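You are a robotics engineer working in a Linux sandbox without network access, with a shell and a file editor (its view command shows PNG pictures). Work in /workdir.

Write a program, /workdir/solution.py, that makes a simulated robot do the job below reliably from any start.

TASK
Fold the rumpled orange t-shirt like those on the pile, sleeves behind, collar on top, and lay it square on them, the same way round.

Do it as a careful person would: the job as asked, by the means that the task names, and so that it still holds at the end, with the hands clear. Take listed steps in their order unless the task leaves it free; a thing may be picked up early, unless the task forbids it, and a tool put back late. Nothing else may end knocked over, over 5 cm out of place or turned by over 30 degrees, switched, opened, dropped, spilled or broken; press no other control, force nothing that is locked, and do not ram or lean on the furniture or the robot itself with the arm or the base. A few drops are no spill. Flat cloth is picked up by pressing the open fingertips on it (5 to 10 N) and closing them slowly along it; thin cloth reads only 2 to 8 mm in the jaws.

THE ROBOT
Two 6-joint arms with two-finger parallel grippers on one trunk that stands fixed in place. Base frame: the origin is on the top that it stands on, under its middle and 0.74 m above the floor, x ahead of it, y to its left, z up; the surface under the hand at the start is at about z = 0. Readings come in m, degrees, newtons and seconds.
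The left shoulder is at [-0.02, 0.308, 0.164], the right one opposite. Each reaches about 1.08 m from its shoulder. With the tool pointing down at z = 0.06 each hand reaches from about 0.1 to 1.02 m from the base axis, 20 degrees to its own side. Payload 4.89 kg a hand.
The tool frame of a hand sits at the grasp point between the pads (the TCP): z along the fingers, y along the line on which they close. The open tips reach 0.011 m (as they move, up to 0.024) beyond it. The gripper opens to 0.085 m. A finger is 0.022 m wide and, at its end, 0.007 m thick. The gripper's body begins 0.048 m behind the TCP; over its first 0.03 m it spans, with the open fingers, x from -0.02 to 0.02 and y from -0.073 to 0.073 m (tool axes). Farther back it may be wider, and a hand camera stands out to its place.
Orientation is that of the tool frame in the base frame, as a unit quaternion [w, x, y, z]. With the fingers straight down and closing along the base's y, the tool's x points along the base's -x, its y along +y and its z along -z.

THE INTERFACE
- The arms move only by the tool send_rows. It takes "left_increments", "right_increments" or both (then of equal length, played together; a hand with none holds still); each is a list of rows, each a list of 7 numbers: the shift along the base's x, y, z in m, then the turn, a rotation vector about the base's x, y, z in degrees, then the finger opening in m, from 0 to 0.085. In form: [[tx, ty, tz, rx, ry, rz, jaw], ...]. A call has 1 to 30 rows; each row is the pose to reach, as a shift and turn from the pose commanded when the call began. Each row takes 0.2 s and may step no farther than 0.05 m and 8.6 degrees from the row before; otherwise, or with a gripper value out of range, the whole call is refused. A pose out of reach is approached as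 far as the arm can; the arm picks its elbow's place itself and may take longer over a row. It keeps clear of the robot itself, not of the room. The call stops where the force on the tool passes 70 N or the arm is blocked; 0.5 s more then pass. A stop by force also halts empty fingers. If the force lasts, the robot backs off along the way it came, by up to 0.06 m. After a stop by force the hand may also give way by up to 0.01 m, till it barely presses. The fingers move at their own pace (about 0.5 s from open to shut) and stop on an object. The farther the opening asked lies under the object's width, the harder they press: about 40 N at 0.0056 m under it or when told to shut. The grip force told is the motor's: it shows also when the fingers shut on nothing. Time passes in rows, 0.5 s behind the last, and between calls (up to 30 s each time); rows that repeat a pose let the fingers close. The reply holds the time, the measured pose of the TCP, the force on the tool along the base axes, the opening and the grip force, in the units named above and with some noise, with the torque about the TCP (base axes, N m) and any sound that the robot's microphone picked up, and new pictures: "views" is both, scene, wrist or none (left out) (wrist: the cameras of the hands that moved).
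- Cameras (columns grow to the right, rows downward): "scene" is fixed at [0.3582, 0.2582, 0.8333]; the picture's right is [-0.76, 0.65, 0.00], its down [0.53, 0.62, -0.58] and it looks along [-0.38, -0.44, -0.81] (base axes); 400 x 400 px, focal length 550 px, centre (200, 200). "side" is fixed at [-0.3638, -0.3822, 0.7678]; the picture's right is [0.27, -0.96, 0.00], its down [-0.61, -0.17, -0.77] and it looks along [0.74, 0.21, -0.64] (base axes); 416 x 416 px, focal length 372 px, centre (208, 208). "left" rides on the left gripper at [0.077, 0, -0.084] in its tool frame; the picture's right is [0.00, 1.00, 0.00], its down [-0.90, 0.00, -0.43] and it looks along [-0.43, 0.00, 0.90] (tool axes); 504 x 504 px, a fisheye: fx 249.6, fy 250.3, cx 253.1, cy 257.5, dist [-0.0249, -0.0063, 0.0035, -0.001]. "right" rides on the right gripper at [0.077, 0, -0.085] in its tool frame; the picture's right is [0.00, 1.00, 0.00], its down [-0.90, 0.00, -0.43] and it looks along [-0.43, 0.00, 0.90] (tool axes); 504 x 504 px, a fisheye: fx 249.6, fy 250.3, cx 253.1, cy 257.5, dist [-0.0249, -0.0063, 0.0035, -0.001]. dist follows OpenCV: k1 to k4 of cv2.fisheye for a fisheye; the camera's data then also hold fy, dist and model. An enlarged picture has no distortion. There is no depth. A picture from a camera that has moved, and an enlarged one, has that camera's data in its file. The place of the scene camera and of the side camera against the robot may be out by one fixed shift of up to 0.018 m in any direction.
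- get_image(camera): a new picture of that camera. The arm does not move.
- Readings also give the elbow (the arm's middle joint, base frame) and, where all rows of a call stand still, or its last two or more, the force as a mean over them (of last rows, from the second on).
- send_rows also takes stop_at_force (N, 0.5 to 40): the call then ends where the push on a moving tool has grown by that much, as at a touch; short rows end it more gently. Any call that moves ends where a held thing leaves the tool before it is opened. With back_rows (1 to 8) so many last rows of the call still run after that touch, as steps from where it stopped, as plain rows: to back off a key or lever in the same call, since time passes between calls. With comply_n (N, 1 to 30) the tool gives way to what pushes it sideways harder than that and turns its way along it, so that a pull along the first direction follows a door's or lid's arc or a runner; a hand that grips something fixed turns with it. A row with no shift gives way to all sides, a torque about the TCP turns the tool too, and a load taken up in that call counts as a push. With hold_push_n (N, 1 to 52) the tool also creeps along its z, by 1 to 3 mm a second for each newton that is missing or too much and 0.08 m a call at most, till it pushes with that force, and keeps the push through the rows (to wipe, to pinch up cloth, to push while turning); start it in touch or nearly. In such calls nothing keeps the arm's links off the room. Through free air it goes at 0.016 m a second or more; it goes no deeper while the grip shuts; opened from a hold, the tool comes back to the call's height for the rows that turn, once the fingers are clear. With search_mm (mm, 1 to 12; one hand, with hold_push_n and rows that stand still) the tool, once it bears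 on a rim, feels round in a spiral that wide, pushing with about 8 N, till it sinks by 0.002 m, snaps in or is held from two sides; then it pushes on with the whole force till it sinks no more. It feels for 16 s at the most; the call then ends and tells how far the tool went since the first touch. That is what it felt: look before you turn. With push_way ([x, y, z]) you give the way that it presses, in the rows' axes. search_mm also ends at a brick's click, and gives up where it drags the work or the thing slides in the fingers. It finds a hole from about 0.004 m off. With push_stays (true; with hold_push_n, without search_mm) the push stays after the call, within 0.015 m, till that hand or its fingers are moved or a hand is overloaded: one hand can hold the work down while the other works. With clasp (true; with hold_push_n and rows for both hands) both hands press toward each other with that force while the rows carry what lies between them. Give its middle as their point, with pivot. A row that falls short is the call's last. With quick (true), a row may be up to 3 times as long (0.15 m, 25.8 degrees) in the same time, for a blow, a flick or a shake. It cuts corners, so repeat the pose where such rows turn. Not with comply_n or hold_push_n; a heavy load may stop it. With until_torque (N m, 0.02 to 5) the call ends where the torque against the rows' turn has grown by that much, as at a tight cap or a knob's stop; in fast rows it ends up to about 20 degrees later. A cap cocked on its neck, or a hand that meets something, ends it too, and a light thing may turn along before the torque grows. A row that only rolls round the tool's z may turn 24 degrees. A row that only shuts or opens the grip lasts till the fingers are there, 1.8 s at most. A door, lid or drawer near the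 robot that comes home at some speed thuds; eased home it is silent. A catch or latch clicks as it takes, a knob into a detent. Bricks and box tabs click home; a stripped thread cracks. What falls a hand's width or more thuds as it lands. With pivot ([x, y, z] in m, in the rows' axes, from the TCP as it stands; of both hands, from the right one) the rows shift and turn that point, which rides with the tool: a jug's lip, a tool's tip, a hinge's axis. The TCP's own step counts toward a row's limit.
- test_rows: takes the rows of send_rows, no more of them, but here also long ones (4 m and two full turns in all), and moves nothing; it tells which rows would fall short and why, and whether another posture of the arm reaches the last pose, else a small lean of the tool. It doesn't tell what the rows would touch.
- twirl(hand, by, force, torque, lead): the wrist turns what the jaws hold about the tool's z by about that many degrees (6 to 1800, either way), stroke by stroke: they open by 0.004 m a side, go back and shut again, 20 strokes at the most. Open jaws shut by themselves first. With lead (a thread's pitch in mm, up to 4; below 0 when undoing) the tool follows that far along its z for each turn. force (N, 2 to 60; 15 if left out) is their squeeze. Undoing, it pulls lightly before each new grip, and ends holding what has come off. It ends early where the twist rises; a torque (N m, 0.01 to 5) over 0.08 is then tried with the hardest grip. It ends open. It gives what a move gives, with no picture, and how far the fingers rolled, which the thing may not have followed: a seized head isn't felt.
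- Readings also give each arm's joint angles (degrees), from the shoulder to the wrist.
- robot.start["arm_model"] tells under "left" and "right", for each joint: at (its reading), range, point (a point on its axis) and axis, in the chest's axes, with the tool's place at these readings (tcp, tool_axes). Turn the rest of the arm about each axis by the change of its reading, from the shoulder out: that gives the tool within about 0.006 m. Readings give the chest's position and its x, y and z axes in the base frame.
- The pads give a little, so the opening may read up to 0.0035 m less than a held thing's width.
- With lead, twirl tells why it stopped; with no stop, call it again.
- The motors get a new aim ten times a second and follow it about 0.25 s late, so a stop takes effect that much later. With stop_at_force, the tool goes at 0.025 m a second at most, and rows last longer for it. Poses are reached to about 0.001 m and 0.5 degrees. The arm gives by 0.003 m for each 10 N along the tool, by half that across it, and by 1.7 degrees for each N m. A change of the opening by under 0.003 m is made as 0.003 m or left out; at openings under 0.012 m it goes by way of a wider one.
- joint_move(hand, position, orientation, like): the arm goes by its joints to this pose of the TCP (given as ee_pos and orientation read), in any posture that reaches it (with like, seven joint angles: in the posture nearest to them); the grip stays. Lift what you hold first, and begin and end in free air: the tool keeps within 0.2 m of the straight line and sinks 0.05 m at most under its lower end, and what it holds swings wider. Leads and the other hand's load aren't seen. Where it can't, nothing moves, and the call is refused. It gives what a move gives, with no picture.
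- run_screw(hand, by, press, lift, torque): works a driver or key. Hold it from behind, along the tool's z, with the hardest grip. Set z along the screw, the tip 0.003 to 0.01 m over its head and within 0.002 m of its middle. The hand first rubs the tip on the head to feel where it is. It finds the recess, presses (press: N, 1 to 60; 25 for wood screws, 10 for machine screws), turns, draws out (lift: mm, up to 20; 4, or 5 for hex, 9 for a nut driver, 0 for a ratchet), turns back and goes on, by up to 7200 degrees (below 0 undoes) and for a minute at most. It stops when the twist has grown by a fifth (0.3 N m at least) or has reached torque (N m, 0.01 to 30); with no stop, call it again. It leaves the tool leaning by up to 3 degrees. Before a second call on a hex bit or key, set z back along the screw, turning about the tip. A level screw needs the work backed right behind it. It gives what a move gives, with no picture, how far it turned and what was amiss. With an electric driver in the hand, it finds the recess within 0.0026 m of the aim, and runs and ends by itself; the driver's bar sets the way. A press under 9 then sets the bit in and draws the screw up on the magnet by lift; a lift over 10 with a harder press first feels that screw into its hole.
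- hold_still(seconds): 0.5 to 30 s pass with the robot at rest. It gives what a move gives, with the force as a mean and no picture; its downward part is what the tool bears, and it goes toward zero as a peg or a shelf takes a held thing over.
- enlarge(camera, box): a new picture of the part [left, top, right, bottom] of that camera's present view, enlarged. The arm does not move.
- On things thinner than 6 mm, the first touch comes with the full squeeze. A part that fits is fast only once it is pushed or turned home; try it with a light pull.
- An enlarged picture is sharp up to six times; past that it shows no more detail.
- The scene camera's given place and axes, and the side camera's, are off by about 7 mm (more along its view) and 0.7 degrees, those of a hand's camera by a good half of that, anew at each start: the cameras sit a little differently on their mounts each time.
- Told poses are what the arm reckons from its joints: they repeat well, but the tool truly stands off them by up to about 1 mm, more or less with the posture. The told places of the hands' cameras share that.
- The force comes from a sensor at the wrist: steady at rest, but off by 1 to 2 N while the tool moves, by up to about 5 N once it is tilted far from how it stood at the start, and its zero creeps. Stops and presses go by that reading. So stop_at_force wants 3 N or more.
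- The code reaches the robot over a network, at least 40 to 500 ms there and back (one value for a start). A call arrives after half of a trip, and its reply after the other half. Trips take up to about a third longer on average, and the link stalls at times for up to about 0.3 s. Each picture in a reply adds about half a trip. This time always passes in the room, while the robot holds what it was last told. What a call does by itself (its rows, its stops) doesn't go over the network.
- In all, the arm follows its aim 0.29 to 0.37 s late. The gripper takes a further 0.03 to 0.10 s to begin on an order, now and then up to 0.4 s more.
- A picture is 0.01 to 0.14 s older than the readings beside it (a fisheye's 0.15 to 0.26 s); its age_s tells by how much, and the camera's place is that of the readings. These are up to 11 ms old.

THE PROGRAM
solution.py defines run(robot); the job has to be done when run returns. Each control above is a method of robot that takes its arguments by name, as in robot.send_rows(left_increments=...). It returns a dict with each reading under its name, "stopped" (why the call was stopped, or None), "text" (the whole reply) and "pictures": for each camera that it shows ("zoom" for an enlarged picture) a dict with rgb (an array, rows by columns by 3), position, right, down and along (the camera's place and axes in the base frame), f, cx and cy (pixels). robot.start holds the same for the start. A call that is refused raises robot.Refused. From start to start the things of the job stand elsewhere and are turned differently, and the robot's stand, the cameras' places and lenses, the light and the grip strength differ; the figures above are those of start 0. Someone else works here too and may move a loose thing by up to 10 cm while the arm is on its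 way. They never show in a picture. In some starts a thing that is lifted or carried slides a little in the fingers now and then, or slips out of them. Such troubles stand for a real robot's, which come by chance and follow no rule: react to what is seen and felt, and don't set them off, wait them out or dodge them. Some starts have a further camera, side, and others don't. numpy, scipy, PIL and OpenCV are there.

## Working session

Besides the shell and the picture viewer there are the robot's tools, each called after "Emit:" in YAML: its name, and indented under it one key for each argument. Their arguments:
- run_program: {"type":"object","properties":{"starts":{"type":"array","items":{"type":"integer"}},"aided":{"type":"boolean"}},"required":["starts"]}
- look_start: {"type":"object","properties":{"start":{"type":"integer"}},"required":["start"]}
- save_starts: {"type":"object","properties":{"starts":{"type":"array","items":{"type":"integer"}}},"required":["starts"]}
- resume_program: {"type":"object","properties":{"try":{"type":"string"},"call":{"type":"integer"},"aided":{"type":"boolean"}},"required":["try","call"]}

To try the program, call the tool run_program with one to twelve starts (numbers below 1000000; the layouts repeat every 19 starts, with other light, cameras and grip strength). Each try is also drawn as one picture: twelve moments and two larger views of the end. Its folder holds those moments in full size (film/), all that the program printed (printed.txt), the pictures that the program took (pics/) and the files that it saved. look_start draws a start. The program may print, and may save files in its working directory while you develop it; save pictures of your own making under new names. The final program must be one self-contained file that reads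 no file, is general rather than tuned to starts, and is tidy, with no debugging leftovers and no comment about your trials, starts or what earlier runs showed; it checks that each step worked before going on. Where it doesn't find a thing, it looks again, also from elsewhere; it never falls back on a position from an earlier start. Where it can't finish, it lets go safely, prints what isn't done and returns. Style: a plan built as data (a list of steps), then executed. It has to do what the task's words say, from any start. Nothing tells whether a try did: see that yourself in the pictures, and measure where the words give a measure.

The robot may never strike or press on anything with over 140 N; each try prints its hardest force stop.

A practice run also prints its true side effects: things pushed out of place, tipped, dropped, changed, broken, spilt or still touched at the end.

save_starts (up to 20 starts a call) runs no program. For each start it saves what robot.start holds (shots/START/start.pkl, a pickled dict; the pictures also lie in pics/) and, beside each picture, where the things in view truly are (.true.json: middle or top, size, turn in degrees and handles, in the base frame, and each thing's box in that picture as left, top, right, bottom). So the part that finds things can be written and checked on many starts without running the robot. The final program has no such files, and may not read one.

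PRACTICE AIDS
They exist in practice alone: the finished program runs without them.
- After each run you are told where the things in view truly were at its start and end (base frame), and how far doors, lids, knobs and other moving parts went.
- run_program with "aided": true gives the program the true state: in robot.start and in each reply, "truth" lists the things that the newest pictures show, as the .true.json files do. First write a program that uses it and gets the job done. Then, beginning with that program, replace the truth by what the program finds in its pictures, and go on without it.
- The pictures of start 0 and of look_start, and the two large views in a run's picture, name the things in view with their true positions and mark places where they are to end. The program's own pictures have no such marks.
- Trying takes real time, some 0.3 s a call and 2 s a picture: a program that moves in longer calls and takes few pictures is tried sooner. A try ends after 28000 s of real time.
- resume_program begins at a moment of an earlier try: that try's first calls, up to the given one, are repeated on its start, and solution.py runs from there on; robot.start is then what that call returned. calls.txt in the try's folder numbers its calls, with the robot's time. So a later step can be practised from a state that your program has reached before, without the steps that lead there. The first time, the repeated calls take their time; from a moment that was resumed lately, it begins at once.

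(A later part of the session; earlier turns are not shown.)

```bash
cd /workdir && cat src/c_move.py
```

```text
# ---------------------------------------------------------------- moving

ROW_TIME, ROW_TURN, ROWS_A_CALL = 0.2, 8.0, 30
SPEED = 0.22
NODE_SPACING = 0.08
LEANS = np.array([(a, b) for a in range(-48, 49, 8) for b in range(-48, 49, 8) if np.hypot(a, b) <= 51], float)
PINCH_OPENING, PINCH_FORCE, HOVER = 0.04, 6.0, 0.07
PUSH_OPENING, FINGER_HALF = 0.055, 0.011
WIDE_OPEN, THINNEST_CLOTH = 0.085, 0.001


@dataclass
class Way:
    """A pose on a hand's way. Where yaw or jaw is None it stays as it is; where lean is None it is planned."""
    tip: np.ndarray
    yaw: float = None
    lean: np.ndarray = None
    jaw: float = None
    liked: tuple = (0.0, 0.0)
    speed: float = SPEED


@dataclass
class Pinch:
    """Where to take the cloth: the jaws close along the heading across, give or take slack.

    later holds the ways that the hand will go with the cloth, their yaw counted from that of the pinch.
    """
    spot: np.ndarray
    across: float
    slack: float = 20
    height: float = 0.004
    later: list = ()
    liked: tuple = (0.0, 0.0)
    opening: float = PINCH_OPENING
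    tilt: tuple = (0.0, 0.0)


class Arms:
    """Moves both arms, leaning the tools so that the links keep clear of each other and of the room."""

    def __init__(self, robot):
        self.robot = robot
        self.reading = robot.start
        self.room = Room()
        self.jaw = {hand: min(WIDE_OPEN, robot.start[hand + "_width"]) for hand in HANDS}
        self.holding = {}

    def rotation(self, hand):
        w, x, y, z = self.reading[hand + "_orientation"]
        return Rotation.from_quat([x, y, z, w])

    def pose(self, hand):
        rotation = self.rotation(hand)
        fingers = rotation.apply(UP)
        lean = fingers[:2] / max(np.hypot(*fingers[:2]), 1e-9) * np.degrees(np.arccos(min(1.0, -fingers[2])))
        yaw = heading((attitude(0, lean)[0] * attitude(0, [0, 0])[0].inv()).inv().apply(rotation.apply([-1, 0, 0])))
        tip = np.array(self.reading[hand + "_ee_pos"]) + TIP * fingers
        swing = arm_shape(hand, tip[None], [yaw], [lean])[2][0]
        return Way(tip, nearest_turn(yaw, swing), lean, self.jaw[hand])

    def tip(self, hand):
        return self.pose(hand).tip

    def nodes(self, ways, starts):
        """Cuts the hands' ways into equally many short legs."""
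        nodes = {hand: [starts[hand]] for hand in HANDS}
        for k in range(max(len(way) for way in ways.values())):
            goals = {}
            for hand in HANDS:
                last = nodes[hand][-1]
                goal = ways[hand][k] if k < len(ways.get(hand, ())) else last
                goals[hand] = replace(goal, yaw=last.yaw if goal.yaw is None else goal.yaw,
                                      jaw=last.jaw if goal.jaw is None else goal.jaw)
            lasts = {hand: nodes[hand][-1] for hand in HANDS}
            legs = max(1, *(int(np.ceil(max(np.linalg.norm(goals[h].tip - lasts[h].tip) / NODE_SPACING,
                                            abs(goals[h].yaw - lasts[h].yaw) / 35))) for h in HANDS))
            for hand in HANDS:
                last, goal = lasts[hand], goals[hand]
                for share in np.arange(1, legs + 1) / legs:
                    nodes[hand].append(replace(goal, tip=last.tip + share * (goal.tip - last.tip),
                                               yaw=last.yaw + share * (goal.yaw - last.yaw),
                                               jaw=last.jaw + share * (goal.jaw - last.jaw),
                                               lean=goal.lean if share == 1 or goal.lean is last.lean else None))
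        return nodes

    def best_leans(self, hand, nodes, others):
        """The smoothest leans that keep the hand's nodes clear, with their cost and the least clearance."""
        choices = [LEANS if node.lean is None else np.atleast_2d(node.lean) for node in nodes]
        which = np.repeat(np.arange(len(nodes)), [len(choice) for choice in choices])
        leans = np.vstack(choices)
        other = arm_shape(HANDS[hand == "left"], np.array([n.tip for n in others]), np.array([n.yaw for n in others]),
                          np.array([n.liked if n.lean is None else np.atleast_2d(n.lean)[0] for n in others]))[0]
        margin = self.room.clearance(hand, np.array([n.tip for n in nodes])[which],
                                     np.array([n.yaw for n in nodes])[which], leans, other[which])
        cost = (((leans - np.array([n.liked for n in nodes])[which]) / 20) ** 2).sum(1) \
            + (np.maximum(0.02 - margin, 0) / 0.008) ** 2 + (np.maximum(-margin, 0) / 0.002) ** 2
        total, back = cost[which == 0], []
        for k in range(1, len(nodes)):
            step = total[:, None] + (((choices[k - 1][:, None] - choices[k]) / 12) ** 2).sum(2)
            back.append(step.argmin(0))
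            total = step.min(0) + cost[which == k]
        picks = [total.argmin()]
        for pointers in reversed(back):
            picks.insert(0, pointers[picks[0]])
        planned = [replace(node, lean=choice[pick]) for node, choice, pick in zip(nodes, choices, picks)]
        return planned, total.min(), min(margin[which == k][pick] for k, pick in enumerate(picks))

    def plan(self, ways, starts=None):
        nodes = self.nodes(ways, starts or {hand: self.pose(hand) for hand in HANDS})
        planned, least = dict(nodes), {}
        for hand in list(ways) * len(ways):
            if least.get(hand, -1) < 0.005:
                planned[hand], _, least[hand] = self.best_leans(hand, nodes[hand], planned[HANDS[hand == "left"]])
        return {hand: planned[hand] for hand in ways}, min(least.values())

    def move(self, ways, **options):
        """Takes the hands along their ways together."""
        planned, least = self.plan(ways)
        if least < -0.02:
            raise Setback("there is no clear way for the arms")
        times = [0.0]
        for k in range(1, len(next(iter(planned.values())))):
            legs = [(nodes[k - 1], nodes[k]) for nodes in planned.values()]
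            turns = [np.hypot(b.yaw - a.yaw, np.linalg.norm(b.lean - a.lean)) * 1.05 for a, b in legs]
            lengths = [(np.linalg.norm(b.tip - a.tip) + TIP * np.radians(np.linalg.norm(b.lean - a.lean))) / b.speed
                       for a, b in legs]
            times.append(times[-1] + max(0.1, *lengths, max(turns) / ROW_TURN * ROW_TIME))
        moments = np.linspace(0, times[-1], int(np.ceil(times[-1] / ROW_TIME - 1e-6)) + 1)[1:]
        rows = {}
        for hand, nodes in planned.items():
            table = np.array([[*n.tip, n.yaw, *n.lean, n.jaw] for n in nodes])
            rows[hand] = np.stack([np.interp(moments, times, column) for column in table.T], 1)
        return self.play(rows, **options)

    def play(self, rows, **options):
        """Sends rows of tip, yaw, lean and jaw, and checks that the hands got there and still hold their cloth."""
        origin = {hand: (np.array(self.reading[hand + "_ee_pos"]), self.rotation(hand)) for hand in rows}
        for first in range(0, len(next(iter(rows.values()))), ROWS_A_CALL):
            increments = {}
            for hand, table in rows.items():
                part = table[first:first + ROWS_A_CALL]
                turns = attitude(part[:, 3], part[:, 4:6])
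                places = part[:, :3] - TIP * turns.apply(UP)
                increments[hand + "_increments"] = np.c_[places - origin[hand][0],
                                                         (turns * origin[hand][1].inv()).as_rotvec(degrees=True),
                                                         np.clip(part[:, 6], 0, WIDE_OPEN)].tolist()
                origin[hand], self.jaw[hand] = (places[-1], turns[-1]), part[-1, 6]
            self.reading = self.robot.send_rows(views="none", **increments, **options)
            short = max(np.linalg.norm(origin[hand][0] - self.reading[hand + "_ee_pos"]) for hand in rows)
            if short > 0.012 and not options:
                raise Setback("an arm stopped short: " + str(self.reading["stopped"] or "out of reach"))
        return self.reading

    def on_the_spot(self, hands, lifts, jaw=None):
        """Rows that only lift the hands from where they are."""
        poses = {hand: self.pose(hand) for hand in hands}
        return {hand: np.array([[*pose.tip + lift * UP, pose.yaw, *pose.lean, pose.jaw if jaw is None else jaw]
                                for lift in lifts]) for hand, pose in poses.items()}

    def free_way(self, hand, goal):
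        """A way through the air to the goal: up, round the arm's own base, and down."""
        start = self.pose(hand)
        base = SHOULDER[:2] * [1, -1 if hand == "left" else 1]
        a, b = start.tip[:2] - base, goal.tip[:2] - base
        if np.linalg.norm(a - b) < 0.02:
            return [goal]
        floor = 0.14 if np.linalg.norm(a - b) > 0.1 else min(start.tip[2], goal.tip[2]) + 0.04
        ways = []
        for share in (0.1, 0.5, 0.9):
            spot = a + share * (b - a)
            spot *= max(1, min(0.27, max(np.linalg.norm(a), np.linalg.norm(b)) + 0.05 * (share == 0.5)) / np.linalg.norm(spot)) \
                if share == 0.5 else 1
            ways.append(Way(at(base + spot, max(floor, start.tip[2] + share * (goal.tip[2] - start.tip[2]))),
                            start.yaw + share * (goal.yaw - start.yaw), jaw=goal.jaw, liked=goal.liked, speed=0.24))
        return ways + [goal]

    def travel(self, goals):
        """Brings empty hands to their goals, together where that is safe, else one after the other."""
        ways = {hand: self.free_way(hand, goal) for hand, goal in goals.items()}
        if len(ways) == 1 or self.plan(ways)[1] > -0.003:
            return self.move(ways)
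        for hand in sorted(ways, key=lambda h: -self.plan({h: ways[h]})[1]):
            self.move({hand: ways[hand]})

    def choose_pinches(self, pinches):
        """For each pinch the pose that suits it and the ways after it best."""
        starts = {hand: self.pose(hand) for hand in HANDS}
        for hand, pinch in pinches.items():
            starts[hand] = Way(at(pinch.spot, pinch.height), pinch.across - 90, np.array(pinch.liked), 0.0)
        chosen = {}
        for hand, pinch in pinches.items():
            swing = arm_shape(hand, starts[hand].tip[None], [0.0], [[0, 0]])[2][0]
            options = []
            for off in np.linspace(-pinch.slack, pinch.slack, 2 * int(pinch.slack // 25) + 3):
                for flip in (-90, 90):
                    yaw = nearest_turn(pinch.across + flip + off, swing)
                    first = replace(starts[hand], yaw=yaw, liked=pinch.liked,
                                    lean=np.outer(np.arange(-32, 33, 8), toward(yaw)) + pinch.tilt)
                    ways = {h: [replace(way, yaw=(yaw if h == hand else starts[h].yaw) + (way.yaw or 0))
                                for way in p.later] or [first if h == hand else starts[h]] for h, p in pinches.items()}
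                    nodes = self.nodes(ways, {**starts, hand: first})
                    keep = np.unique(np.linspace(0, len(nodes[hand]) - 1, 6).round().astype(int))
                    planned, cost, _ = self.best_leans(hand, *([nodes[h][k] for k in keep]
                                                               for h in (hand, HANDS[hand == "left"])))
                    effort = abs(yaw - self.pose(hand).yaw) / 120 + 2 * (off / max(pinch.slack, 1)) ** 2
                    options.append((cost + effort, planned[0]))
            starts[hand] = chosen[hand] = min(options, key=lambda option: option[0])[1]
        return chosen

    def pinch(self, pinches, force=PINCH_FORCE, rows=3):
        """Presses the open fingertips on the cloth and closes them."""
        poses = self.choose_pinches(pinches)
        ways = {}
        for hand, pose in poses.items():
            low = replace(pose, tip=pose.tip + 0.004 * UP, jaw=pinches[hand].opening, speed=0.15)
            hover = replace(low, tip=pose.tip + HOVER * UP, lean=None, liked=tuple(pose.lean), speed=SPEED)
            ways[hand] = self.free_way(hand, hover) + [low]
        if len(ways) == 1 or self.plan(ways)[1] > -0.003:
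            self.move(ways)
        else:
            for hand in sorted(ways, key=lambda h: -self.plan({h: ways[h]})[1]):
                self.move({hand: ways[hand]})
        self.play(self.on_the_spot(poses, [0] * rows), hold_push_n=force, push_way=[0, 0, -1])
        self.play(self.on_the_spot(poses, [0.0005], jaw=0.0))
        self.holding.update({hand: pose.yaw for hand, pose in poses.items()})
        self.check_grips()

    def check_grips(self):
        for hand in self.holding:
            if self.reading[hand + "_width"] < THINNEST_CLOTH:
                raise Setback(f"the {hand} hand holds no cloth")

    def carry(self, ways):
        """Moves hands that hold cloth; the ways' yaws count from those of the pinches."""
        self.move({hand: [replace(w, yaw=None if w.yaw is None else self.holding[hand] + w.yaw) for w in way]
                   for hand, way in ways.items()})
        self.check_grips()

    def let_go(self, opening=PINCH_OPENING, sweep=(0.0, 0.0)):
        """Opens the jaws and draws them off the cloth, first along the level sweep and then up."""
        hands, self.holding = list(self.holding), {}
        self.play(self.on_the_spot(hands, [0.0005], jaw=opening))
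        poses = {hand: self.pose(hand) for hand in hands}
        self.move({hand: [Way(pose.tip + at(0.7 * np.array(sweep), 0.012), liked=tuple(pose.lean), speed=0.12),
                          Way(pose.tip + at(sweep, 0.07), liked=tuple(pose.lean / 2))] for hand, pose in poses.items()})

    def slide(self, hand, touch, facing, shift):
        """Pushes a thing by the shift with both open fingertips, low on its side at touch, leaning so that they go first."""
        ahead, other = toward(facing), self.pose(HANDS[hand == "left"])
        touch = touch - FINGER_HALF * ahead
        track = np.linspace(touch - 0.025 * ahead, touch + shift, 12)
        others = np.repeat(arm_shape(HANDS[hand == "left"], other.tip[None], [other.yaw], [other.lean])[0], len(track), 0)
        swing = arm_shape(hand, at(track[6], 0)[None], [0.0], [[0, 0]])[2][0]
        options = []
        for flip, forward, aside in product((0, 180), (8, 14, 22), (0, -6, 6, -12, 12)):
            yaw, lean = nearest_turn(facing + flip, swing), forward * ahead + aside * toward(facing + 90)
            height = np.radians(FINGER_HALF * forward + (PUSH_OPENING / 2 + 0.007) * abs(aside))
            margin = self.room.clearance(hand, np.c_[track, np.full(len(track), height)], np.full(len(track), yaw),
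                                         np.tile(lean, (len(track), 1)), others).min()
            cost = (max(0.012 - margin, 0) / 0.004) ** 2 + (aside / 10) ** 2 + ((forward - 14) / 10) ** 2
            options.append((cost + abs(yaw - self.pose(hand).yaw) / 240, yaw, lean, height))
        _, yaw, lean, height = min(options, key=lambda option: option[0])
        back = track[-1] - 0.025 * ahead
        ways = [Way(at(spot, z), yaw, lean, PUSH_OPENING, speed=speed) for spot, z, speed in (
            (track[0], 0.115, SPEED), (track[0], height, 0.18), (touch, height, 0.08), (track[-1], height, 0.11),
            (back, height + 0.005, 0.1), (back, 0.115, SPEED))]
        self.move({hand: self.free_way(hand, ways[0]) + ways[1:]})
```

```bash
cd /workdir && cat src/d_see.py
```

```text
# ---------------------------------------------------------------- seeing

CELL = 0.002
GRID = np.stack(np.meshgrid(np.arange(-0.14, 0.8, CELL), np.arange(-1.05, 0.3, CELL), indexing="ij"), -1)
CLOTH_HEIGHT, PILE_HEIGHT = 0.005, 0.062
HALF_BODY, SHIRT_LENGTH = 0.161, 0.42
NECKLINE = np.array([(0.0, -0.016), (0.025, -0.013), (0.043, -0.006), (0.054, -0.001), (0.064, -0.011), (0.085, -0.022)])


def pixels(picture, points):
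    """Where points of the room lie in a picture."""
    x, y, z = ((points - np.asarray(picture["position"])) @ np.asarray(picture[axis]) for axis in ("right", "down", "along"))
    angle = np.arctan2(np.hypot(x, y), z)
    if picture.get("model") == "fisheye":
        radius = angle * np.polyval([*picture["dist"][::-1], 1], angle ** 2)
    else:
        radius = np.tan(np.minimum(angle, 1.2))
    scale = np.where(angle < 1.2, radius, 100) / np.maximum(np.hypot(x, y), 1e-9)
    return np.stack([picture["cx"] + picture["f"] * scale * x, picture["cy"] + picture.get("fy", picture["f"]) * scale * y], -1)


def disc(radius):
    cells = int(round(radius / CELL))
    return cv2.getStructuringElement(cv2.MORPH_ELLIPSE, (2 * cells + 1, 2 * cells + 1))


def grown(mask, radius):
    """The mask widened by the radius, or narrowed where that is negative."""
    return (cv2.dilate if radius > 0 else cv2.erode)(mask.astype(np.uint8), disc(abs(radius))) > 0


def sample(image, points):
    cells = (np.asarray(points) - GRID[0, 0]) / CELL
    return ndimage.map_coordinates(image, np.moveaxis(np.atleast_2d(cells), -1, 0), order=1, mode="nearest")


@dataclass
class Frame:
    """A place and a direction on the table: v runs along the direction, u to its right."""
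    origin: np.ndarray
    turn: float

    @property
    def axes(self):
        return np.array([toward(self.turn - 90), toward(self.turn)])

    def world(self, uv):
        return self.origin + np.asarray(uv, float) @ self.axes

    def local(self, xy):
        return (np.asarray(xy) - self.origin) @ self.axes.T


@dataclass
class Slab(Frame):
    """A rectangle about its middle, with its width and length."""
    size: np.ndarray = None


class TopView:
    """A picture laid flat on a level at the given height."""

    def __init__(self, picture, height):
        self.camera, self.height = np.asarray(picture["position"]), height
        places = pixels(picture, np.dstack([GRID, np.full(GRID.shape[:2], height)])).astype(np.float32)
        self.rgb = cv2.remap(picture["rgb"].astype(np.float32), places, None, cv2.INTER_LINEAR)
        smooth = cv2.GaussianBlur(self.rgb, (0, 0), 0.7)
        self.light = smooth.sum(2) + 1
        red, green, blue = np.moveaxis(smooth, 2, 0) / self.light
        self.redness = red - green
        self.purple = (blue - green > 0.04) & (self.redness > 0.04) & (self.light > 90)
        hue = np.degrees(np.arctan2(np.sqrt(3) * (green - blue), 2 * red - green - blue))
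        vivid = (red - blue > 0.27) & (hue > 10) & (hue < 45) & (self.light > 70)
        self.orange = np.zeros_like(vivid)
        if vivid.any():
            core = grown(grown(vivid & (hue < np.median(hue[vivid]) + 7), -0.004), 0.01)
            self.orange = core & (self.redness > 0.42 * np.median(self.redness[vivid])) & (self.light > 30)

    def shade(self, slab, top):
        """The cells that a block on the table hides from the camera."""
        corners = slab.world(np.array([(-1, -1), (-1, 1), (1, 1), (1, -1)]) * (slab.size / 2 + 0.02))
        cast = [self.camera[:2] + (corners - self.camera[:2]) * (self.camera[2] - self.height) / (self.camera[2] - z)
                for z in (0, top)]
        hull = cv2.convexHull(((np.vstack(cast) - GRID[0, 0]) / CELL)[:, ::-1].round().astype(np.int32))
        return cv2.fillConvexPoly(np.zeros(GRID.shape[:2], np.uint8), hull, 1) > 0

    def patches(self, pile=None):
        """The orange things in view, the largest first, leaving out the pile."""
        mask = self.orange if pile is None else self.orange & ~self.shade(pile, PILE_HEIGHT)
        labels, count = ndimage.label(ndimage.binary_fill_holes(mask | self.purple & grown(mask, 0.008)))
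        areas = np.bincount(labels.ravel())[1:] * CELL ** 2
        return [Patch(self, labels == k + 1) for k in np.argsort(-areas) if areas[k] > 0.008]

    def wall(self):
        """How far ahead the table ends at the wall, or None."""
        rows = GRID[:, 0, 0] > 0.4
        lit = np.where(self.light > 90, self.redness, np.nan)[rows][:, (GRID[0, :, 1] > -0.85) & (GRID[0, :, 1] < -0.1)]
        profile = np.ma.median(np.ma.masked_invalid(lit), axis=1).filled(0)
        rise = ndimage.gaussian_filter1d(profile, 1.5, order=1) / CELL
        return GRID[rows, 0, 0][rise.argmax()] if rise.max() > 1 else None

    def clear_until(self, near, far):
        """How far to the left the table is bare, or bears only the shirt, in a band of distances ahead."""
        band = (GRID[..., 0] > near) & (GRID[..., 0] < far)
        table = band & (np.abs(GRID[..., 1] + 0.15) < 0.15) & ~self.orange
        light, greyish = self.light / np.median(self.light[table]), self.redness > np.median(self.redness[table]) + 0.02
        thing = ((light < 0.53) | greyish & (light > 0.75)) & ~grown(ndimage.binary_fill_holes(self.orange), 0.025)
        taken = grown(band & thing & (GRID[..., 1] > -0.15), -0.006)
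        return GRID[taken, 1].min() - 0.006 if taken.any() else GRID[0, -1, 1]


class Patch:
    """One orange thing in a top view."""

    def __init__(self, view, mask):
        self.view, self.mask = view, mask
        self.points = GRID[mask]
        self.area, self.middle = len(self.points) * CELL ** 2, self.points.mean(0)
        inside, outside = ndimage.distance_transform_edt(mask), ndimage.distance_transform_edt(~mask)
        self.depth = ndimage.gaussian_filter((inside - outside + 0.5 - mask) * CELL, 0.8)
        contour = max(cv2.findContours(mask.astype(np.uint8), cv2.RETR_EXTERNAL, cv2.CHAIN_APPROX_NONE)[0], key=len)
        self.outline = GRID[contour[:, 0, 1], contour[:, 0, 0]]
        self.whole = (sample(ndimage.minimum_filter(view.light, 7), self.outline) < 20).mean() < 0.03
        self.printed = GRID[view.purple & mask]
        self.face_up = len(self.printed) * CELL ** 2 > 5e-5

    def corners(self, reach=0.04):
        """The outline's corners as (place, angle, outward heading), the sharpest first."""
        kernel = disc(reach) / disc(reach).sum()
        angles = 360 * sample(cv2.filter2D(self.mask.astype(np.float32), -1, kernel), self.outline)
        found = []
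        for k in np.argsort(angles):
            place = self.outline[k]
            if angles[k] < 150 and all(np.linalg.norm(place - other[0]) > reach for other in found):
                near = self.points[np.linalg.norm(self.points - place, axis=1) < reach]
                found.append((place, angles[k], heading(place - near.mean(0))))
        return found

    def slab(self, turn=None):
        """The rectangle that the patch fills, turned its long way or about as given, and how well it fills it."""
        def bounds(angle):
            return np.percentile(Frame(self.middle, angle).local(self.points[::3]), [0.7, 99.3], axis=0)
        angles = np.arange(0, 90.0) if turn is None else turn + np.arange(-25, 25, 0.5)
        areas = ndimage.gaussian_filter1d([np.ptp(bounds(angle), axis=0).prod() for angle in angles], 2, mode="nearest")
        best = angles[areas.argmin()]
        if turn is None and np.diff(np.ptp(bounds(best), axis=0))[0] < 0:
            best += 90
        frame, ends = Frame(self.middle, best), bounds(best)
        size = np.ptp(ends, axis=0) + 0.005
        return Slab(frame.world(ends.mean(0)), best, size), self.area / size.prod()

    def folded(self):
        """As a folded shirt, turned toward its collar: the print lies nearer the fold. None if it is no such thing."""
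        slab, fill = self.slab()
        if fill < 0.87 or not self.face_up or not 1.1 < slab.size[1] / slab.size[0] < 1.45:
            return None
        return replace(slab, turn=nearest_turn(slab.turn + 180 * (slab.local(self.printed.mean(0))[1] > 0), 0))

    def outermost(self, frame, side, low, high):
        """The outermost point on one side of the frame's axis between two lengths along it."""
        uv = frame.local(self.outline)
        uv = uv[(uv[:, 1] >= low) & (uv[:, 1] <= high)]
        if not len(uv):
            raise Setback("the shirt is not where it should be")
        return uv[side * uv[:, 0] > (side * uv[:, 0]).max() - 0.004].mean(0) + [side * 0.002, 0]

    def hem(self, guess=None):
        """Two neighbouring corners with a straight edge of a hem's length between them, as a Slab pointing up the shirt."""
        options = []
        for (a, angle_a, _), (b, angle_b, _) in combinations(self.corners(0.03), 2):
            width = np.linalg.norm(a - b)
            frame = Slab((a + b) / 2, heading(b - a) + 90, np.array([width, 0]))
            if frame.local(self.middle)[1] < 0:
                frame.turn += 180
            crooked = np.abs(sample(self.depth, np.linspace(a, b, 20))).mean()
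            body = sample(self.depth, frame.world([(u * width, v) for u in (-0.4, 0, 0.4) for v in (0.03, 0.07)])).min()
            if 0.24 < width < 0.35 and crooked < 0.012 and body > 0:
                doubt = crooked / 0.004 + abs(width - 0.31) / 0.03 + (abs(angle_a - 95) + abs(angle_b - 95)) / 30
                options.append((doubt + (0 if guess is None else abs(nearest_turn(frame.turn, guess) - guess) / 20), frame))
        return min(options, key=lambda option: option[0])[1] if options else None

    def neck(self, guess):
        """Fits the neckline to the outline near the guess: the place between its two points, and the misfit."""
        us = np.linspace(-0.075, 0.075, 51)
        line = np.c_[us, np.interp(np.abs(us), *NECKLINE.T)]
        top = guess.local(self.outline)[:, 1].max()

        def misses(x):
            return np.r_[sample(self.depth, Frame(x[:2], x[2]).world(line)), (x[2] - guess.turn) / 4000]

        fits = [least_squares(misses, [*guess.world([shift, top]), guess.turn], x_scale=[1, 1, 500], loss="soft_l1", f_scale=0.002)
                for shift in np.arange(-0.04, 0.05, 0.02)]
        best = min(fits, key=lambda fit: fit.cost)
        return best.x[:2], np.abs(best.fun).mean()

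    def reach(self, frame, axis, sign, low, high):
        """How far the outline lies along one of the frame's axes, in the mean over a band of the other."""
        uv = frame.local(self.outline)
        band = uv[(uv[:, 1 - axis] >= low) & (uv[:, 1 - axis] <= high), axis]
        if not len(band):
            raise Setback("the shirt is not where it should be")
        return np.median(band[sign * band > sign * (band.max() + band.min()) / 2 - 1e-6]) + sign * CELL / 2
```

```bash
cd /workdir && cat src/e_job.py
```

```text
# ---------------------------------------------------------------- the job

AXIS = 103.0                  # the heading from hem to neck at which both hands reach all of the spread shirt
LEVEL = np.zeros(2)
CAMERA_OFFSET = 0.077
BEND = 0.009                  # the cloth that a fold's rounding takes
PILE_MARGIN = 0.008           # the pile is met this far outside its top's outline


def by_hand(one, other):
    """Shares two pinches out between the hands."""
    left, right = sorted((one, other), key=lambda pinch: -pinch.spot @ toward(55))
    return {"left": left, "right": right}


def arc(start, end, rise, landing, lean, twist=0.0):
    """The ways that roll a pinched edge over from start to end, the fingers at last pointing back at the fold."""
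    back = unit(start - end)
    return [Way(at(start + (end - start) * (1 - np.cos(t)) / 2, 0.01 + (landing - 0.01) * t / np.pi + rise * np.sin(t)),
                twist * t / np.pi, liked=tuple(back * lean * min(1, t / 2.5)), speed=0.16) for t in np.radians([40, 75, 110, 145, 180])]


class Job:
    """What is known of the table, and the steps that work on it."""

    def __init__(self, robot):
        self.robot, self.arms = robot, Arms(robot)
        self.camera_shift = {hand: np.zeros(3) for hand in HANDS}
        self.pile = self.home = self.cloth = self.shirt = self.packet = self.neck_place = None

    # ---- looking

    def parked(self, hand):
        spot = (self.arms.room.wall - 0.26, 0.12, 0.3) if hand == "left" else (self.arms.room.wall - 0.22, -0.76, 0.22)
        return Way(np.array(spot), 0.0, LEVEL, WIDE_OPEN)

    def picture(self, hand):
        picture = self.robot.get_image(camera=hand)["pictures"][hand]
        return {**picture, "position": picture["position"] + self.arms.rotation(hand).apply(self.camera_shift[hand])}

    @staticmethod
    def above(spot, height=0.3, yaw=0.0):
        """The pose that puts a hand's camera over a spot."""
        return Way(at(spot + CAMERA_OFFSET * toward(yaw), height), yaw, None, WIDE_OPEN)

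    def note_pile(self, pile):
        self.pile = pile
        self.arms.room.boxes["pile"] = (pile.origin, pile.turn - 90, np.array([*pile.size / 2 + PILE_MARGIN, PILE_HEIGHT]))

    def find_pile(self, spots):
        """Looks down on one spot after the other until the pile shows squarely under the camera."""
        spots = list(spots)
        for _ in range(len(spots) + 3):
            if not spots:
                break
            spot = spots.pop(0)
            self.arms.travel({"right": self.above(spot, 0.28)})
            view = TopView(self.picture("right"), PILE_HEIGHT)
            for pile in filter(None, (patch.folded() for patch in view.patches() if patch.whole)):
                if self.packet is None or np.linalg.norm(pile.origin - self.packet.origin) > 0.1:
                    self.note_pile(pile)
                    if np.linalg.norm(pile.origin - spot) < 0.04:
                        return
                    spots.insert(0, pile.origin)
                    break
        raise Setback("the pile is not to be seen")

    def calibrate(self):
        """Sees the pile with the right camera turned two ways, and so finds how far it sits off its told place."""
        places, turns = [], []
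        for yaw in (0.0, -160.0):
            self.arms.travel({"right": self.above(self.pile.origin, 0.36, yaw)})
            piles = [patch.folded() for patch in TopView(self.picture("right"), PILE_HEIGHT).patches()]
            places += [pile.origin for pile in piles if pile and np.linalg.norm(pile.origin - self.pile.origin) < 0.03]
            turns.append(self.arms.rotation("right").as_matrix()[:2, :2])
        if len(places) == 2:
            self.camera_shift["right"][:2] += np.linalg.solve(turns[0] - turns[1], places[1] - places[0])

    def look(self, hand="right", spot=None):
        """Finds the shirt's outline from above; where it is cut off or missing, looks again from elsewhere."""
        wall = self.arms.room.wall
        spots = [np.array([wall - 0.3, -0.26]) if spot is None else spot, np.array([0.2, -0.12]), np.array([0.33, -0.5])]
        for _ in range(4):
            if not spots:
                break
            goals = {hand: self.above(spots.pop(0), 0.35)}
            other = HANDS[hand == "left"]
            if other not in self.arms.holding:
                goals[other] = self.parked(other)
            self.arms.travel(goals)
            patches = TopView(self.picture(hand), CLOTH_HEIGHT).patches(self.pile)
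            if patches and (patches[0].whole or self.arms.holding):
                self.cloth = patches[0]
                return self.cloth
            if patches:
                spots.insert(0, patches[0].middle)
        raise Setback("the shirt is not to be seen")

    def survey(self):
        views = [TopView(self.robot.start["pictures"][hand], 0) for hand in HANDS]
        walls = [wall for wall in (view.wall() for view in views) if wall is not None]
        room = self.arms.room
        room.wall = float(np.mean(walls)) + 0.003 if walls else 0.75
        self.arms.travel({"left": self.above((room.wall - 0.27, -0.04)), "right": self.above((0.14, -0.66), 0.28)})
        view = TopView(self.picture("left"), 0)
        for name, near, far, height in (("clutter", 0.39, 0.27, 0.08), ("tall clutter", 0.14, 0.0, 0.24)):
            edge = view.clear_until(room.wall - near, room.wall - max(far, 0.04))
            room.boxes[name] = (np.array([room.wall - (near + far) / 2, edge + 0.3]), 0, np.array([(near - far) / 2, 0.3, height]))
        self.neck_place = np.array([min(0.3, room.wall - 0.315), min(-0.02, room.boxes["clutter"][0][1] - 0.3 - 0.06)])
        self.find_pile(np.array([(0.14, -0.66), (0.35, -0.75), (0.35, -0.45)]))
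        self.calibrate()

    # ---- spreading

    def shake_out(self):
        """Lifts the shirt by a corner, takes the corner that hangs lowest too, and lays it down stretched between both."""
        arms, wall = self.arms, self.arms.room.wall
        cloth = self.look("left", np.array([0.22, -0.14]))
        tip, _, out = max(cloth.corners(), key=lambda c: np.linalg.norm(c[0] - cloth.middle) - c[1] / 2500 + 0.03 * toward(45) @ toward(c[2]))
        out = heading(toward(out) + unit(tip - cloth.middle))
        spot, across = tip - 0.038 * toward(out), out + 38
        landing, end = np.array([0.17, -0.11]), np.array([wall - 0.07, -0.37])
        drag = unit(end - landing)
        turn = nearest_turn(heading(drag) + 180 - across, 0)
        trail = [Way(at(spot, 0.18), 0), Way(at(landing - 0.02 * drag, 0.48), turn),
                 Way(at(landing + 0.03 * drag, 0.41), turn), Way(at(end, 0.05), turn)]
        arms.pinch({"left": Pinch(spot, across, slack=1, later=trail)})
        arms.carry({"left": trail})

        cloth = self.look("right", np.array([0.2, -0.24]))
        far = cloth.outline[np.linalg.norm(cloth.outline - end, axis=1).argmax()]
        spot = far + 0.004 * unit(end - far)
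        held, line = np.array([wall - 0.05, -0.27]), toward(15)
        raised = [Way(at(spot, 0.13), 0), Way(at(held - 0.4 * line, 0.36), 30, np.array([-26.0, 0]))]
        later = [Way(at(held - 0.43 * line, 0.33), 30), Way(at((wall - 0.52, -0.1), 0.02), 30)]
        arms.pinch({"right": Pinch(spot, heading(drag) + 127, later=raised + later)})
        arms.carry({"left": [Way(at(end, 0.13), turn), Way(at(held, 0.36), turn + 25)], "right": raised})
        pose = arms.pose("right")
        arms.play({"right": np.array([[*pose.tip - at(0.045 * line, 0), pose.yaw, *pose.lean, 0]])}, stop_at_force=3)
        span = np.linalg.norm(arms.tip("left") - arms.tip("right")) - 0.008
        frame = Frame(np.array([wall - 0.32, min(-0.045, self.neck_place[1] - 0.01)]), AXIS)
        ends = {"left": (held, frame.world((span / 2, 0))), "right": (held - span * line, frame.world((-span / 2, 0)))}
        arms.carry({hand: [Way(at(a + 0.1 * (b - a), 0.29)), Way(at(b, 0.12)), Way(at(b, 0.015))] for hand, (a, b) in ends.items()})
        arms.let_go()

    def hem_shows(self):
        return self.cloth.hem() is not None

    def spread(self):
        """Lifts the shirt clear by its hem and lays it out at full length, its neck first."""
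        hem = self.cloth.hem(AXIS)
        goal, turn = Frame(self.neck_place, AXIS), nearest_turn(AXIS - hem.turn, 0)
        pinches = []
        for side in (-1, 1):
            spot = hem.world((side * (hem.size[0] / 2 - 0.015), 0.008))
            u = side * min(0.134, hem.size[0] / 2 - 0.018)
            top = goal.world((u, -0.015))
            pinches.append(Pinch(spot, hem.turn - 90, slack=45, later=[
                Way(at(spot + (top - spot) / 4, 0.2), 0), Way(at(top, 0.45), turn),
                Way(at(goal.world((u, -0.035)), 0.42), turn, speed=0.1), Way(at(goal.world((u, -0.385)), 0.05), turn),
                Way(at(goal.world((u, -0.425)), 0.012), turn, speed=0.15)]))
        self.fold(by_hand(*pinches))

    def fold(self, pinches, opening=PINCH_OPENING, sweep=(0.0, 0.0)):
        self.arms.pinch(pinches)
        self.arms.carry({hand: pinch.later for hand, pinch in pinches.items()})
        self.arms.let_go(opening, sweep)

    def measure(self, turn):
        """Finds the neck, and the hem's distance from it along the heading."""
        neck, misfit = self.cloth.neck(Frame(self.cloth.middle, turn))
        frame = Frame(neck, turn)
        self.shirt = Slab(neck, turn, np.array([2 * HALF_BODY, -self.cloth.reach(frame, 1, -1, -0.06, 0.06)]))
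        return misfit < 0.002 and self.shirt.size[1] > SHIRT_LENGTH - 0.02

    def sides(self, low=-0.39, high=-0.24):
        return np.array([self.cloth.reach(self.shirt, 0, side, low, high) for side in (-1, 1)])

    def lies_flat(self):
        hem = self.cloth.hem(AXIS)
        if hem is None or self.cloth.face_up or not self.measure(hem.turn):
            return False
        self.measure(self.shirt.turn + np.degrees(self.sides().mean() / 0.315))
        return np.ptp(self.sides()) > 2 * HALF_BODY - 0.04

    # ---- folding

    def fold_side(self, side):
        """Folds one side in, with its sleeve, to the width of the shirts on the pile."""
        shirt, cloth, line = self.shirt, self.cloth, self.pile.size[0] / 2 + 0.003
        corner = np.array([cloth.reach(shirt, 0, side, 0.015 - shirt.size[1], 0.05 - shirt.size[1]),
                           cloth.reach(shirt, 1, -1, *sorted((side * 0.09, side * 0.13))) + 0.016])
        pinches = []
        for (u, v), landing in ((corner, 0.017), (cloth.outermost(shirt, side, -0.2, -0.05), 0.024)):
            flap = side * u - 0.023 - line
            start = side * u - 0.008
            spot, end = shirt.world((side * start, v)), shirt.world((side * (line - flap + BEND), v))
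            pinches.append(Pinch(spot, shirt.turn - 90, slack=20, opening=0.03,
                                 later=arc(spot, end, min(0.06, 0.55 * flap), landing, 48)))
        self.fold(by_hand(*pinches), 0.03, -side * 0.03 * shirt.axes[0])

    def sides_folded(self, *sides):
        if not self.measure(self.shirt.turn):
            return False
        reaches = [side * self.cloth.reach(self.shirt, 0, side, v, v + 0.03) for side in sides for v in np.arange(-0.4, -0.06, 0.03)]
        print("   reaches", np.round(reaches, 3).tolist(), "length %.3f" % self.shirt.size[1])  # DEV
        return max(reaches) < self.pile.size[0] / 2 + 0.04

    def fold_up(self):
        """Folds the hem up to the shoulders."""
        self.measure(self.shirt.turn + np.degrees(self.sides(-0.41, -0.3).mean() / 0.355))
        shirt, line = self.shirt, -self.pile.size[1] - 0.015
        pinches = []
        for side, edge in zip((-1, 1), self.sides(-0.41, -0.37)):
            hem = self.cloth.reach(shirt, 1, -1, edge - side * 0.02 - 0.012, edge - side * 0.02 + 0.012)
            flap = line - hem - 0.028
            spot = shirt.world((edge - side * 0.013, hem + 0.014))
            end = shirt.world((edge - side * 0.016, line + flap - 1.5 * BEND))
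            pinches.append(Pinch(spot, shirt.turn + side * 38, slack=4, height=0.007, opening=0.036,
                                 later=arc(spot, end, 0.07, 0.028, 35, twist=-side * 70)))
        self.fold(by_hand(*pinches), 0.036, 0.025 * shirt.axes[1])

    def is_packet(self):
        self.packet, fill = self.cloth.slab(self.shirt.turn)
        print("   packet", self.packet, fill)  # DEV
        return fill > 0.8 and np.abs(self.packet.size - self.pile.size).max() < 0.045

    # ---- stacking

    def push(self, shift):
        """Slides the pile straight, by its lowest shirt, pushing on the side that faces away from the shift."""
        if np.linalg.norm(shift) < 0.008:
            return
        pile = self.pile
        facing = nearest_turn(pile.turn, heading(shift), 90)
        depth = np.abs(pile.axes @ toward(facing)) @ pile.size / 2 + PILE_MARGIN
        del self.arms.room.boxes["pile"]
        try:
            self.arms.slide("right", pile.origin - shift * depth / (shift @ toward(facing)), facing, shift)
        finally:
            self.note_pile(replace(pile, origin=pile.origin + shift))

    def fetch_pile(self):
        """Slides the pile out to where both hands reach it: ahead along its length, then to the left."""
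        self.arms.travel({"left": self.parked("left")})
        self.find_pile([self.pile.origin])
        self.home = self.home or self.pile
        goal = np.array([min(0.36, self.arms.room.wall - 0.265), -0.47])
        self.push(toward(self.pile.turn) * (goal - self.pile.origin)[0] / toward(self.pile.turn)[0])
        self.push(goal - self.pile.origin)
        self.find_pile([self.pile.origin])

    def stack(self):
        """Takes the packet by both shoulders through all its layers and lays it over the pile from its fold on."""
        arms, packet, pile = self.arms, self.packet, self.pile
        top = packet.size[1] / 2
        length, turn = packet.size[1] - 0.025, nearest_turn(pile.turn + 180 - packet.turn, 0)
        pinches = []
        for side in (-1, 1):
            u = side * (packet.size[0] / 2 - 0.02)
            v = self.cloth.reach(packet, 1, 1, u - 0.01, u + 0.01) - 0.016
            lift = [Way(at(packet.world((u, v - length * share)), z), 0) for share, z in ((0.2, 0.09), (0.6, 0.17), (0.95, length + 0.03))]
            goal = v - 0.008
            lay = [Way(at(pile.world((-u, -top + 0.005)), PILE_HEIGHT + length + 0.035), turn)]
            lay += [Way(at(pile.world((-u, -top + (goal + top) * share)), PILE_HEIGHT + z), turn, speed=0.1)
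                    for share, z in ((0.03, length + 0.005), (0.3, 0.86 * length), (0.7, 0.5 * length), (0.93, 0.06), (1, 0.026))]
            pinches.append(Pinch(packet.world((u, v)), packet.turn, slack=10, height=0.012, opening=0.05,
                                 later=lift + [Way(lift[-1].tip + (PILE_HEIGHT + 0.005) * UP, 0)] + lay))
        self.fold(by_hand(*pinches), 0.04, 0.02 * pile.axes[1])

    def return_pile(self):
        """Slides the pile back to where it stood."""
        self.arms.travel({"left": self.parked("left"), "right": self.above(self.pile.origin, 0.28)})
        self.picture("right")
        self.push(np.array([0, self.home.local(self.pile.origin)[0] / toward(self.home.turn)[0]]))
        self.push(self.home.origin - self.pile.origin)
        self.arms.travel({"right": self.above(self.pile.origin, 0.28)})
        self.picture("right")
```

```bash
cd /workdir && cat mk.sh dev/tail.py dev/e10.py dev/e12.py dev/e14.py
```

```text
#!/bin/bash
# usage: mk.sh exp [state pickles]  -> solution.py from src + dev/exp.py + dev/tail.py
cd /workdir; e=$1; shift; cat src/[a-y]_*.py dev/$e.py dev/tail.py > solution.py
[ $# -gt 0 ] && python3 -c "
import sys,pickle,base64
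print('STATES=%r'%base64.b64encode(pickle.dumps([pickle.load(open(f,'rb')) for f in sys.argv[1:]])))" "$@" >> solution.py
exit 0

# ================= development only
import base64, sys, builtins, pickle, re, time, traceback
def print(*a):
    with open("log.txt","a") as f: builtins.print(*a,file=f)
class Spy:
    def __init__(s,r): s.r=r; s.start=r.start; s.Refused=r.Refused; s.n=0; s.k=0; s.t=0; s.side=True; s.truth=r.start.get('truth'); s.cpu=time.process_time()
    def __getattr__(s,name):
        f=getattr(s.r,name)
        def call(**kw):
            t0=time.time(); cpu=time.process_time()-s.cpu; rep=f(**kw); s.k+=1; s.t=rep.get('t',s.t)
            if rep.get('truth'): s.truth=rep['truth']
            if 'left_ee_pos' in rep and name!='get_image':
                n=max([len(v) for k,v in kw.items() if 'incr' in k] or [0])
                print(f"#{s.k} t={rep['t']:.1f} real={time.time()-t0:.0f} cpu={cpu:.1f} n={n}",*[f"{h[0].upper()} {np.round(rep[h+'_ee_pos'],3).tolist()} F{rep[h+'_ft_force']} w{rep[h+'_width']} g{rep[h+'_finger_force']}" for h in HANDS if h+'_increments' in kw or n==0],(rep['stopped'] or '')[:70])
                for l in rep['text'].split('\n'):
                    if not re.match(r't:|(left|right)_|chest|(left |right )?joints allow|stopped in row . .(left|right) hand.: the force on the tool ch',l): print('   !',l[:200])
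            for c,p in (rep.get('pictures') or {}).items():
                s.n+=1; pickle.dump((p,rep.get('truth')),open(f'p{s.n:03d}_{c}.pkl','wb')); print(f'#{s.k} pic',s.n,c,*[(t['centre'],t.get('yaw')) for t in rep.get('truth') or [] if 'folded' in t['name'] and abs(p['position'][2]-0.387)<0.02])
            s.cpu=time.process_time()
            return rep
        return call
    def mark(s,j,name):
        print('MARK',name,'call',s.k+getattr(s,'k0',0))
        st={k:((type(v).__name__,vars(v)) if isinstance(v,(Frame,Room)) else v) for k,v in vars(j).items() if k not in ('robot','arms','cloth')}
        st['room']=('Room',{k:v for k,v in vars(j.arms.room).items() if k!='margins'}); st['call']=s.k+getattr(s,'k0',0)
        pickle.dump((s.t,st),open(f'state_{name}.pkl','wb'))
    def restore(s):
        j=Job(s); t,st=min(pickle.loads(base64.b64decode(STATES)),key=lambda a:abs(a[0]-s.start['t'])); print('restored',t,s.start['t'])
        for k,v in st.items():
            if isinstance(v,tuple) and isinstance(v[0],str): v=globals()[v[0]](**v[1])
            if k=='room': j.arms.room=v
            elif k=='call': s.k0=v
            else: setattr(j,k,v)
        if j.pile: j.note_pile(j.pile)
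        return j
    def snap(s,*cams):
        for c in cams:
            try: s.r.get_image(camera=c); s.k+=1
            except Exception as e: print('snap',c,e)
    def shirt(s):
        return {k:np.array(v) for t in s.truth if t['name']=='orange t-shirt' for k,v in t.items()}
_plan=Arms.plan
def _spyplan(s,*a,**k):
    r=_plan(s,*a,**k)
    if r[1]<-0.002 and sys._getframe(1).f_code.co_name=='move':
        for h,ns in r[0].items():
            o=HANDS[h=='left']; on=r[0].get(o) or [s.pose(o)]*len(ns); f=lambda n:(np.array([q.tip for q in n]),np.array([q.yaw for q in n]),np.array([q.lean for q in n]))
            m=s.room.clearance(h,*f(ns),arm_shape(o,*f(on))[0]); k=m.argmin(); M=np.array(s.room.margins)[:,k]
            if m[k]<-0.002: print('   clearance %.3f'%m[k],[f.name for f in traceback.extract_stack()[-6:-2] if f.name not in ('trial','fold','run','<module>')],h,f'node {k}/{len(ns)-1}',(['joint','own','mast','other','wall','table']+list(s.room.boxes))[M.argmin()],ns[k].tip.round(2),int(ns[k].yaw),ns[k].lean.round())
    return r
Arms.plan=_spyplan
def run(robot):
    try: trial(Spy(robot))
    except Exception: print(traceback.format_exc())

def trial(robot,fake=False):
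    j=Job(robot); j.survey(); print(j.arms.room,j.pile)
    j.shake_out(); j.look(); print('hem',j.hem_shows())
    j.spread(); j.look(); print('flat',j.lies_flat(),j.shirt,j.sides()); robot.mark(j,'flat')
    j.fold_side(1); j.look(); print('far',j.sides_folded(1)); robot.mark(j,'far')
    j.fold_side(-1); j.look(); print('near',j.sides_folded(-1,1)); robot.mark(j,'near')
    j.fold_up(); j.look(spot=j.shirt.world((0,-0.11))); print('packet',j.is_packet()); robot.mark(j,'packet')
    j.fetch_pile(); print(j.home,j.pile); robot.mark(j,'fetched')
    j.stack(); j.return_pile()

def stack_r(self,inside=0.008,opening=0.04,over=0.03):
    arms, packet, pile = self.arms, self.packet, self.pile
    top = pile.size[1] / 2 + 0.008
    length, turn = packet.size[1], nearest_turn(pile.turn + 180 - packet.turn, 0)
    pinches = []
    for side in (-1, 1):
        u = side * (packet.size[0] / 2 - 0.028)
        v = self.cloth.reach(packet, 1, -1, u - 0.01, u + 0.01) + inside
        lift = [Way(at(packet.world((u, v + length * share)), z), 0) for share, z in ((0.12, 0.09), (0.5, 0.18), (0.9, length + 0.03))]
        lift.append(Way(lift[-1].tip + (PILE_HEIGHT + 0.005) * UP, 0))
        first, last = top + over, -top + 0.012
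        lay = [Way(at(pile.world((-u, first)), PILE_HEIGHT + length + 0.035), turn)]
        lay += [Way(at(pile.world((-u, first + (last - first) * share)), PILE_HEIGHT + z), turn, speed=0.1)
                for share, z in ((0.04, length), (0.5, 0.55 * length), (0.9, 0.04), (1, 0.02))]
        pinches.append(Pinch(packet.world((u, v)), packet.turn, slack=6, height=0.014, opening=opening, later=lift + lay))
    p=by_hand(*pinches)
    arms.pinch(p,4,5)
    arms.carry({h:q.later[:4] for h,q in p.items()}); self.robot.snap('left','right','scene')
    arms.carry({h:q.later[4:] for h,q in p.items()}); self.robot.snap('left','right')
    arms.let_go(0.025, -0.008 * pile.axes[1])

def trial(robot,fake=False):
    j=robot.restore()
    j.look(spot=j.packet.origin); j.is_packet()
    try: stack_r(j)
    except Setback as e: print('SETBACK',e)
    j.arms.travel({"left": j.parked("left"), "right": j.above(j.pile.origin, 0.28)}); j.picture("right")

def stack_p(self,opening=0.042,tilt=10,force=10):
    arms, packet, pile = self.arms, self.packet, self.pile
    neck,mis=self.cloth.neck(Frame(self.cloth.middle,packet.turn)); fr=Frame(neck,packet.turn); print('neck',packet.local(neck),mis)
    length = -self.cloth.reach(fr,1,-1,-0.06,0.06); print('length',length)
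    turn = nearest_turn(pile.turn + 180 - packet.turn, 0)
    top=pile.size[1]/2+0.008; off=packet.local(neck)[0]
    pinches = []
    for side in (-1, 1):
        u = side * 0.074
        edge=self.cloth.reach(fr, 1, 1, u - 0.008, u + 0.008); v = edge + 0.005 - opening/2; print('edge',edge)
        hang=length+edge-opening+0.012
        lift = [Way(at(fr.world((u, v - hang * share)), z), 0) for share, z in ((0.2, 0.09), (0.6, 0.16), (0.95, hang + 0.03))]
        lift.append(Way(lift[-1].tip + (PILE_HEIGHT + 0.005) * UP, 0))
        first,last = -top-0.008, top+edge-0.036
        lay = [Way(at(pile.world((-u-off, first)), PILE_HEIGHT + hang + 0.035), turn)]
        lay += [Way(at(pile.world((-u-off, first + (last-first) * share)), PILE_HEIGHT + z), turn, speed=0.1,liked=tuple(-l*pile.axes[1]))
                    for share, z, l in ((0.03, hang,0), (0.5, 0.58 * hang,10), (0.9, 0.05,25), (1, 0.017,30))]
        pinches.append(Pinch(fr.world((u, v)), packet.turn, slack=6, height=0.008, opening=opening, later=lift + lay, tilt=tuple(-tilt*packet.axes[1])))
    p=by_hand(*pinches)
    arms.pinch(p,force,6)
    arms.carry({h:q.later for h,q in p.items()}); self.robot.snap('left','right')
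    arms.holding={}; P={h:arms.pose(h) for h in HANDS}; print(P)
    def rows(*R): return {h:np.array([[*q.tip+at(d*pile.axes[1],z),q.yaw,*q.lean,w] for d,z,w in R]) for h,q in P.items()}
    arms.play(rows((0.003,0,0.024),(0.006,0,0.024))); self.robot.snap('left','right')
    arms.play(rows((0.014,0,0.024),(0.022,0,0.024))); self.robot.snap('left','right')
    arms.move({h:[Way(q.tip+at(0.05*pile.axes[1],0),speed=0.05,liked=tuple(q.lean/2))] for h,q in P.items()}); self.robot.snap('left','right')
    arms.move({h:[Way(q.tip+at(0.055*pile.axes[1],0.06))] for h,q in P.items()})

def trial(robot,fake=False):
    j=robot.restore()
    j.look(spot=j.packet.origin); j.is_packet()
    try: stack_p(j)
    except Setback as e: print('SETBACK',e)
    j.arms.travel({"left": j.parked("left"), "right": j.above(j.pile.origin, 0.28)}); j.picture("right")
```

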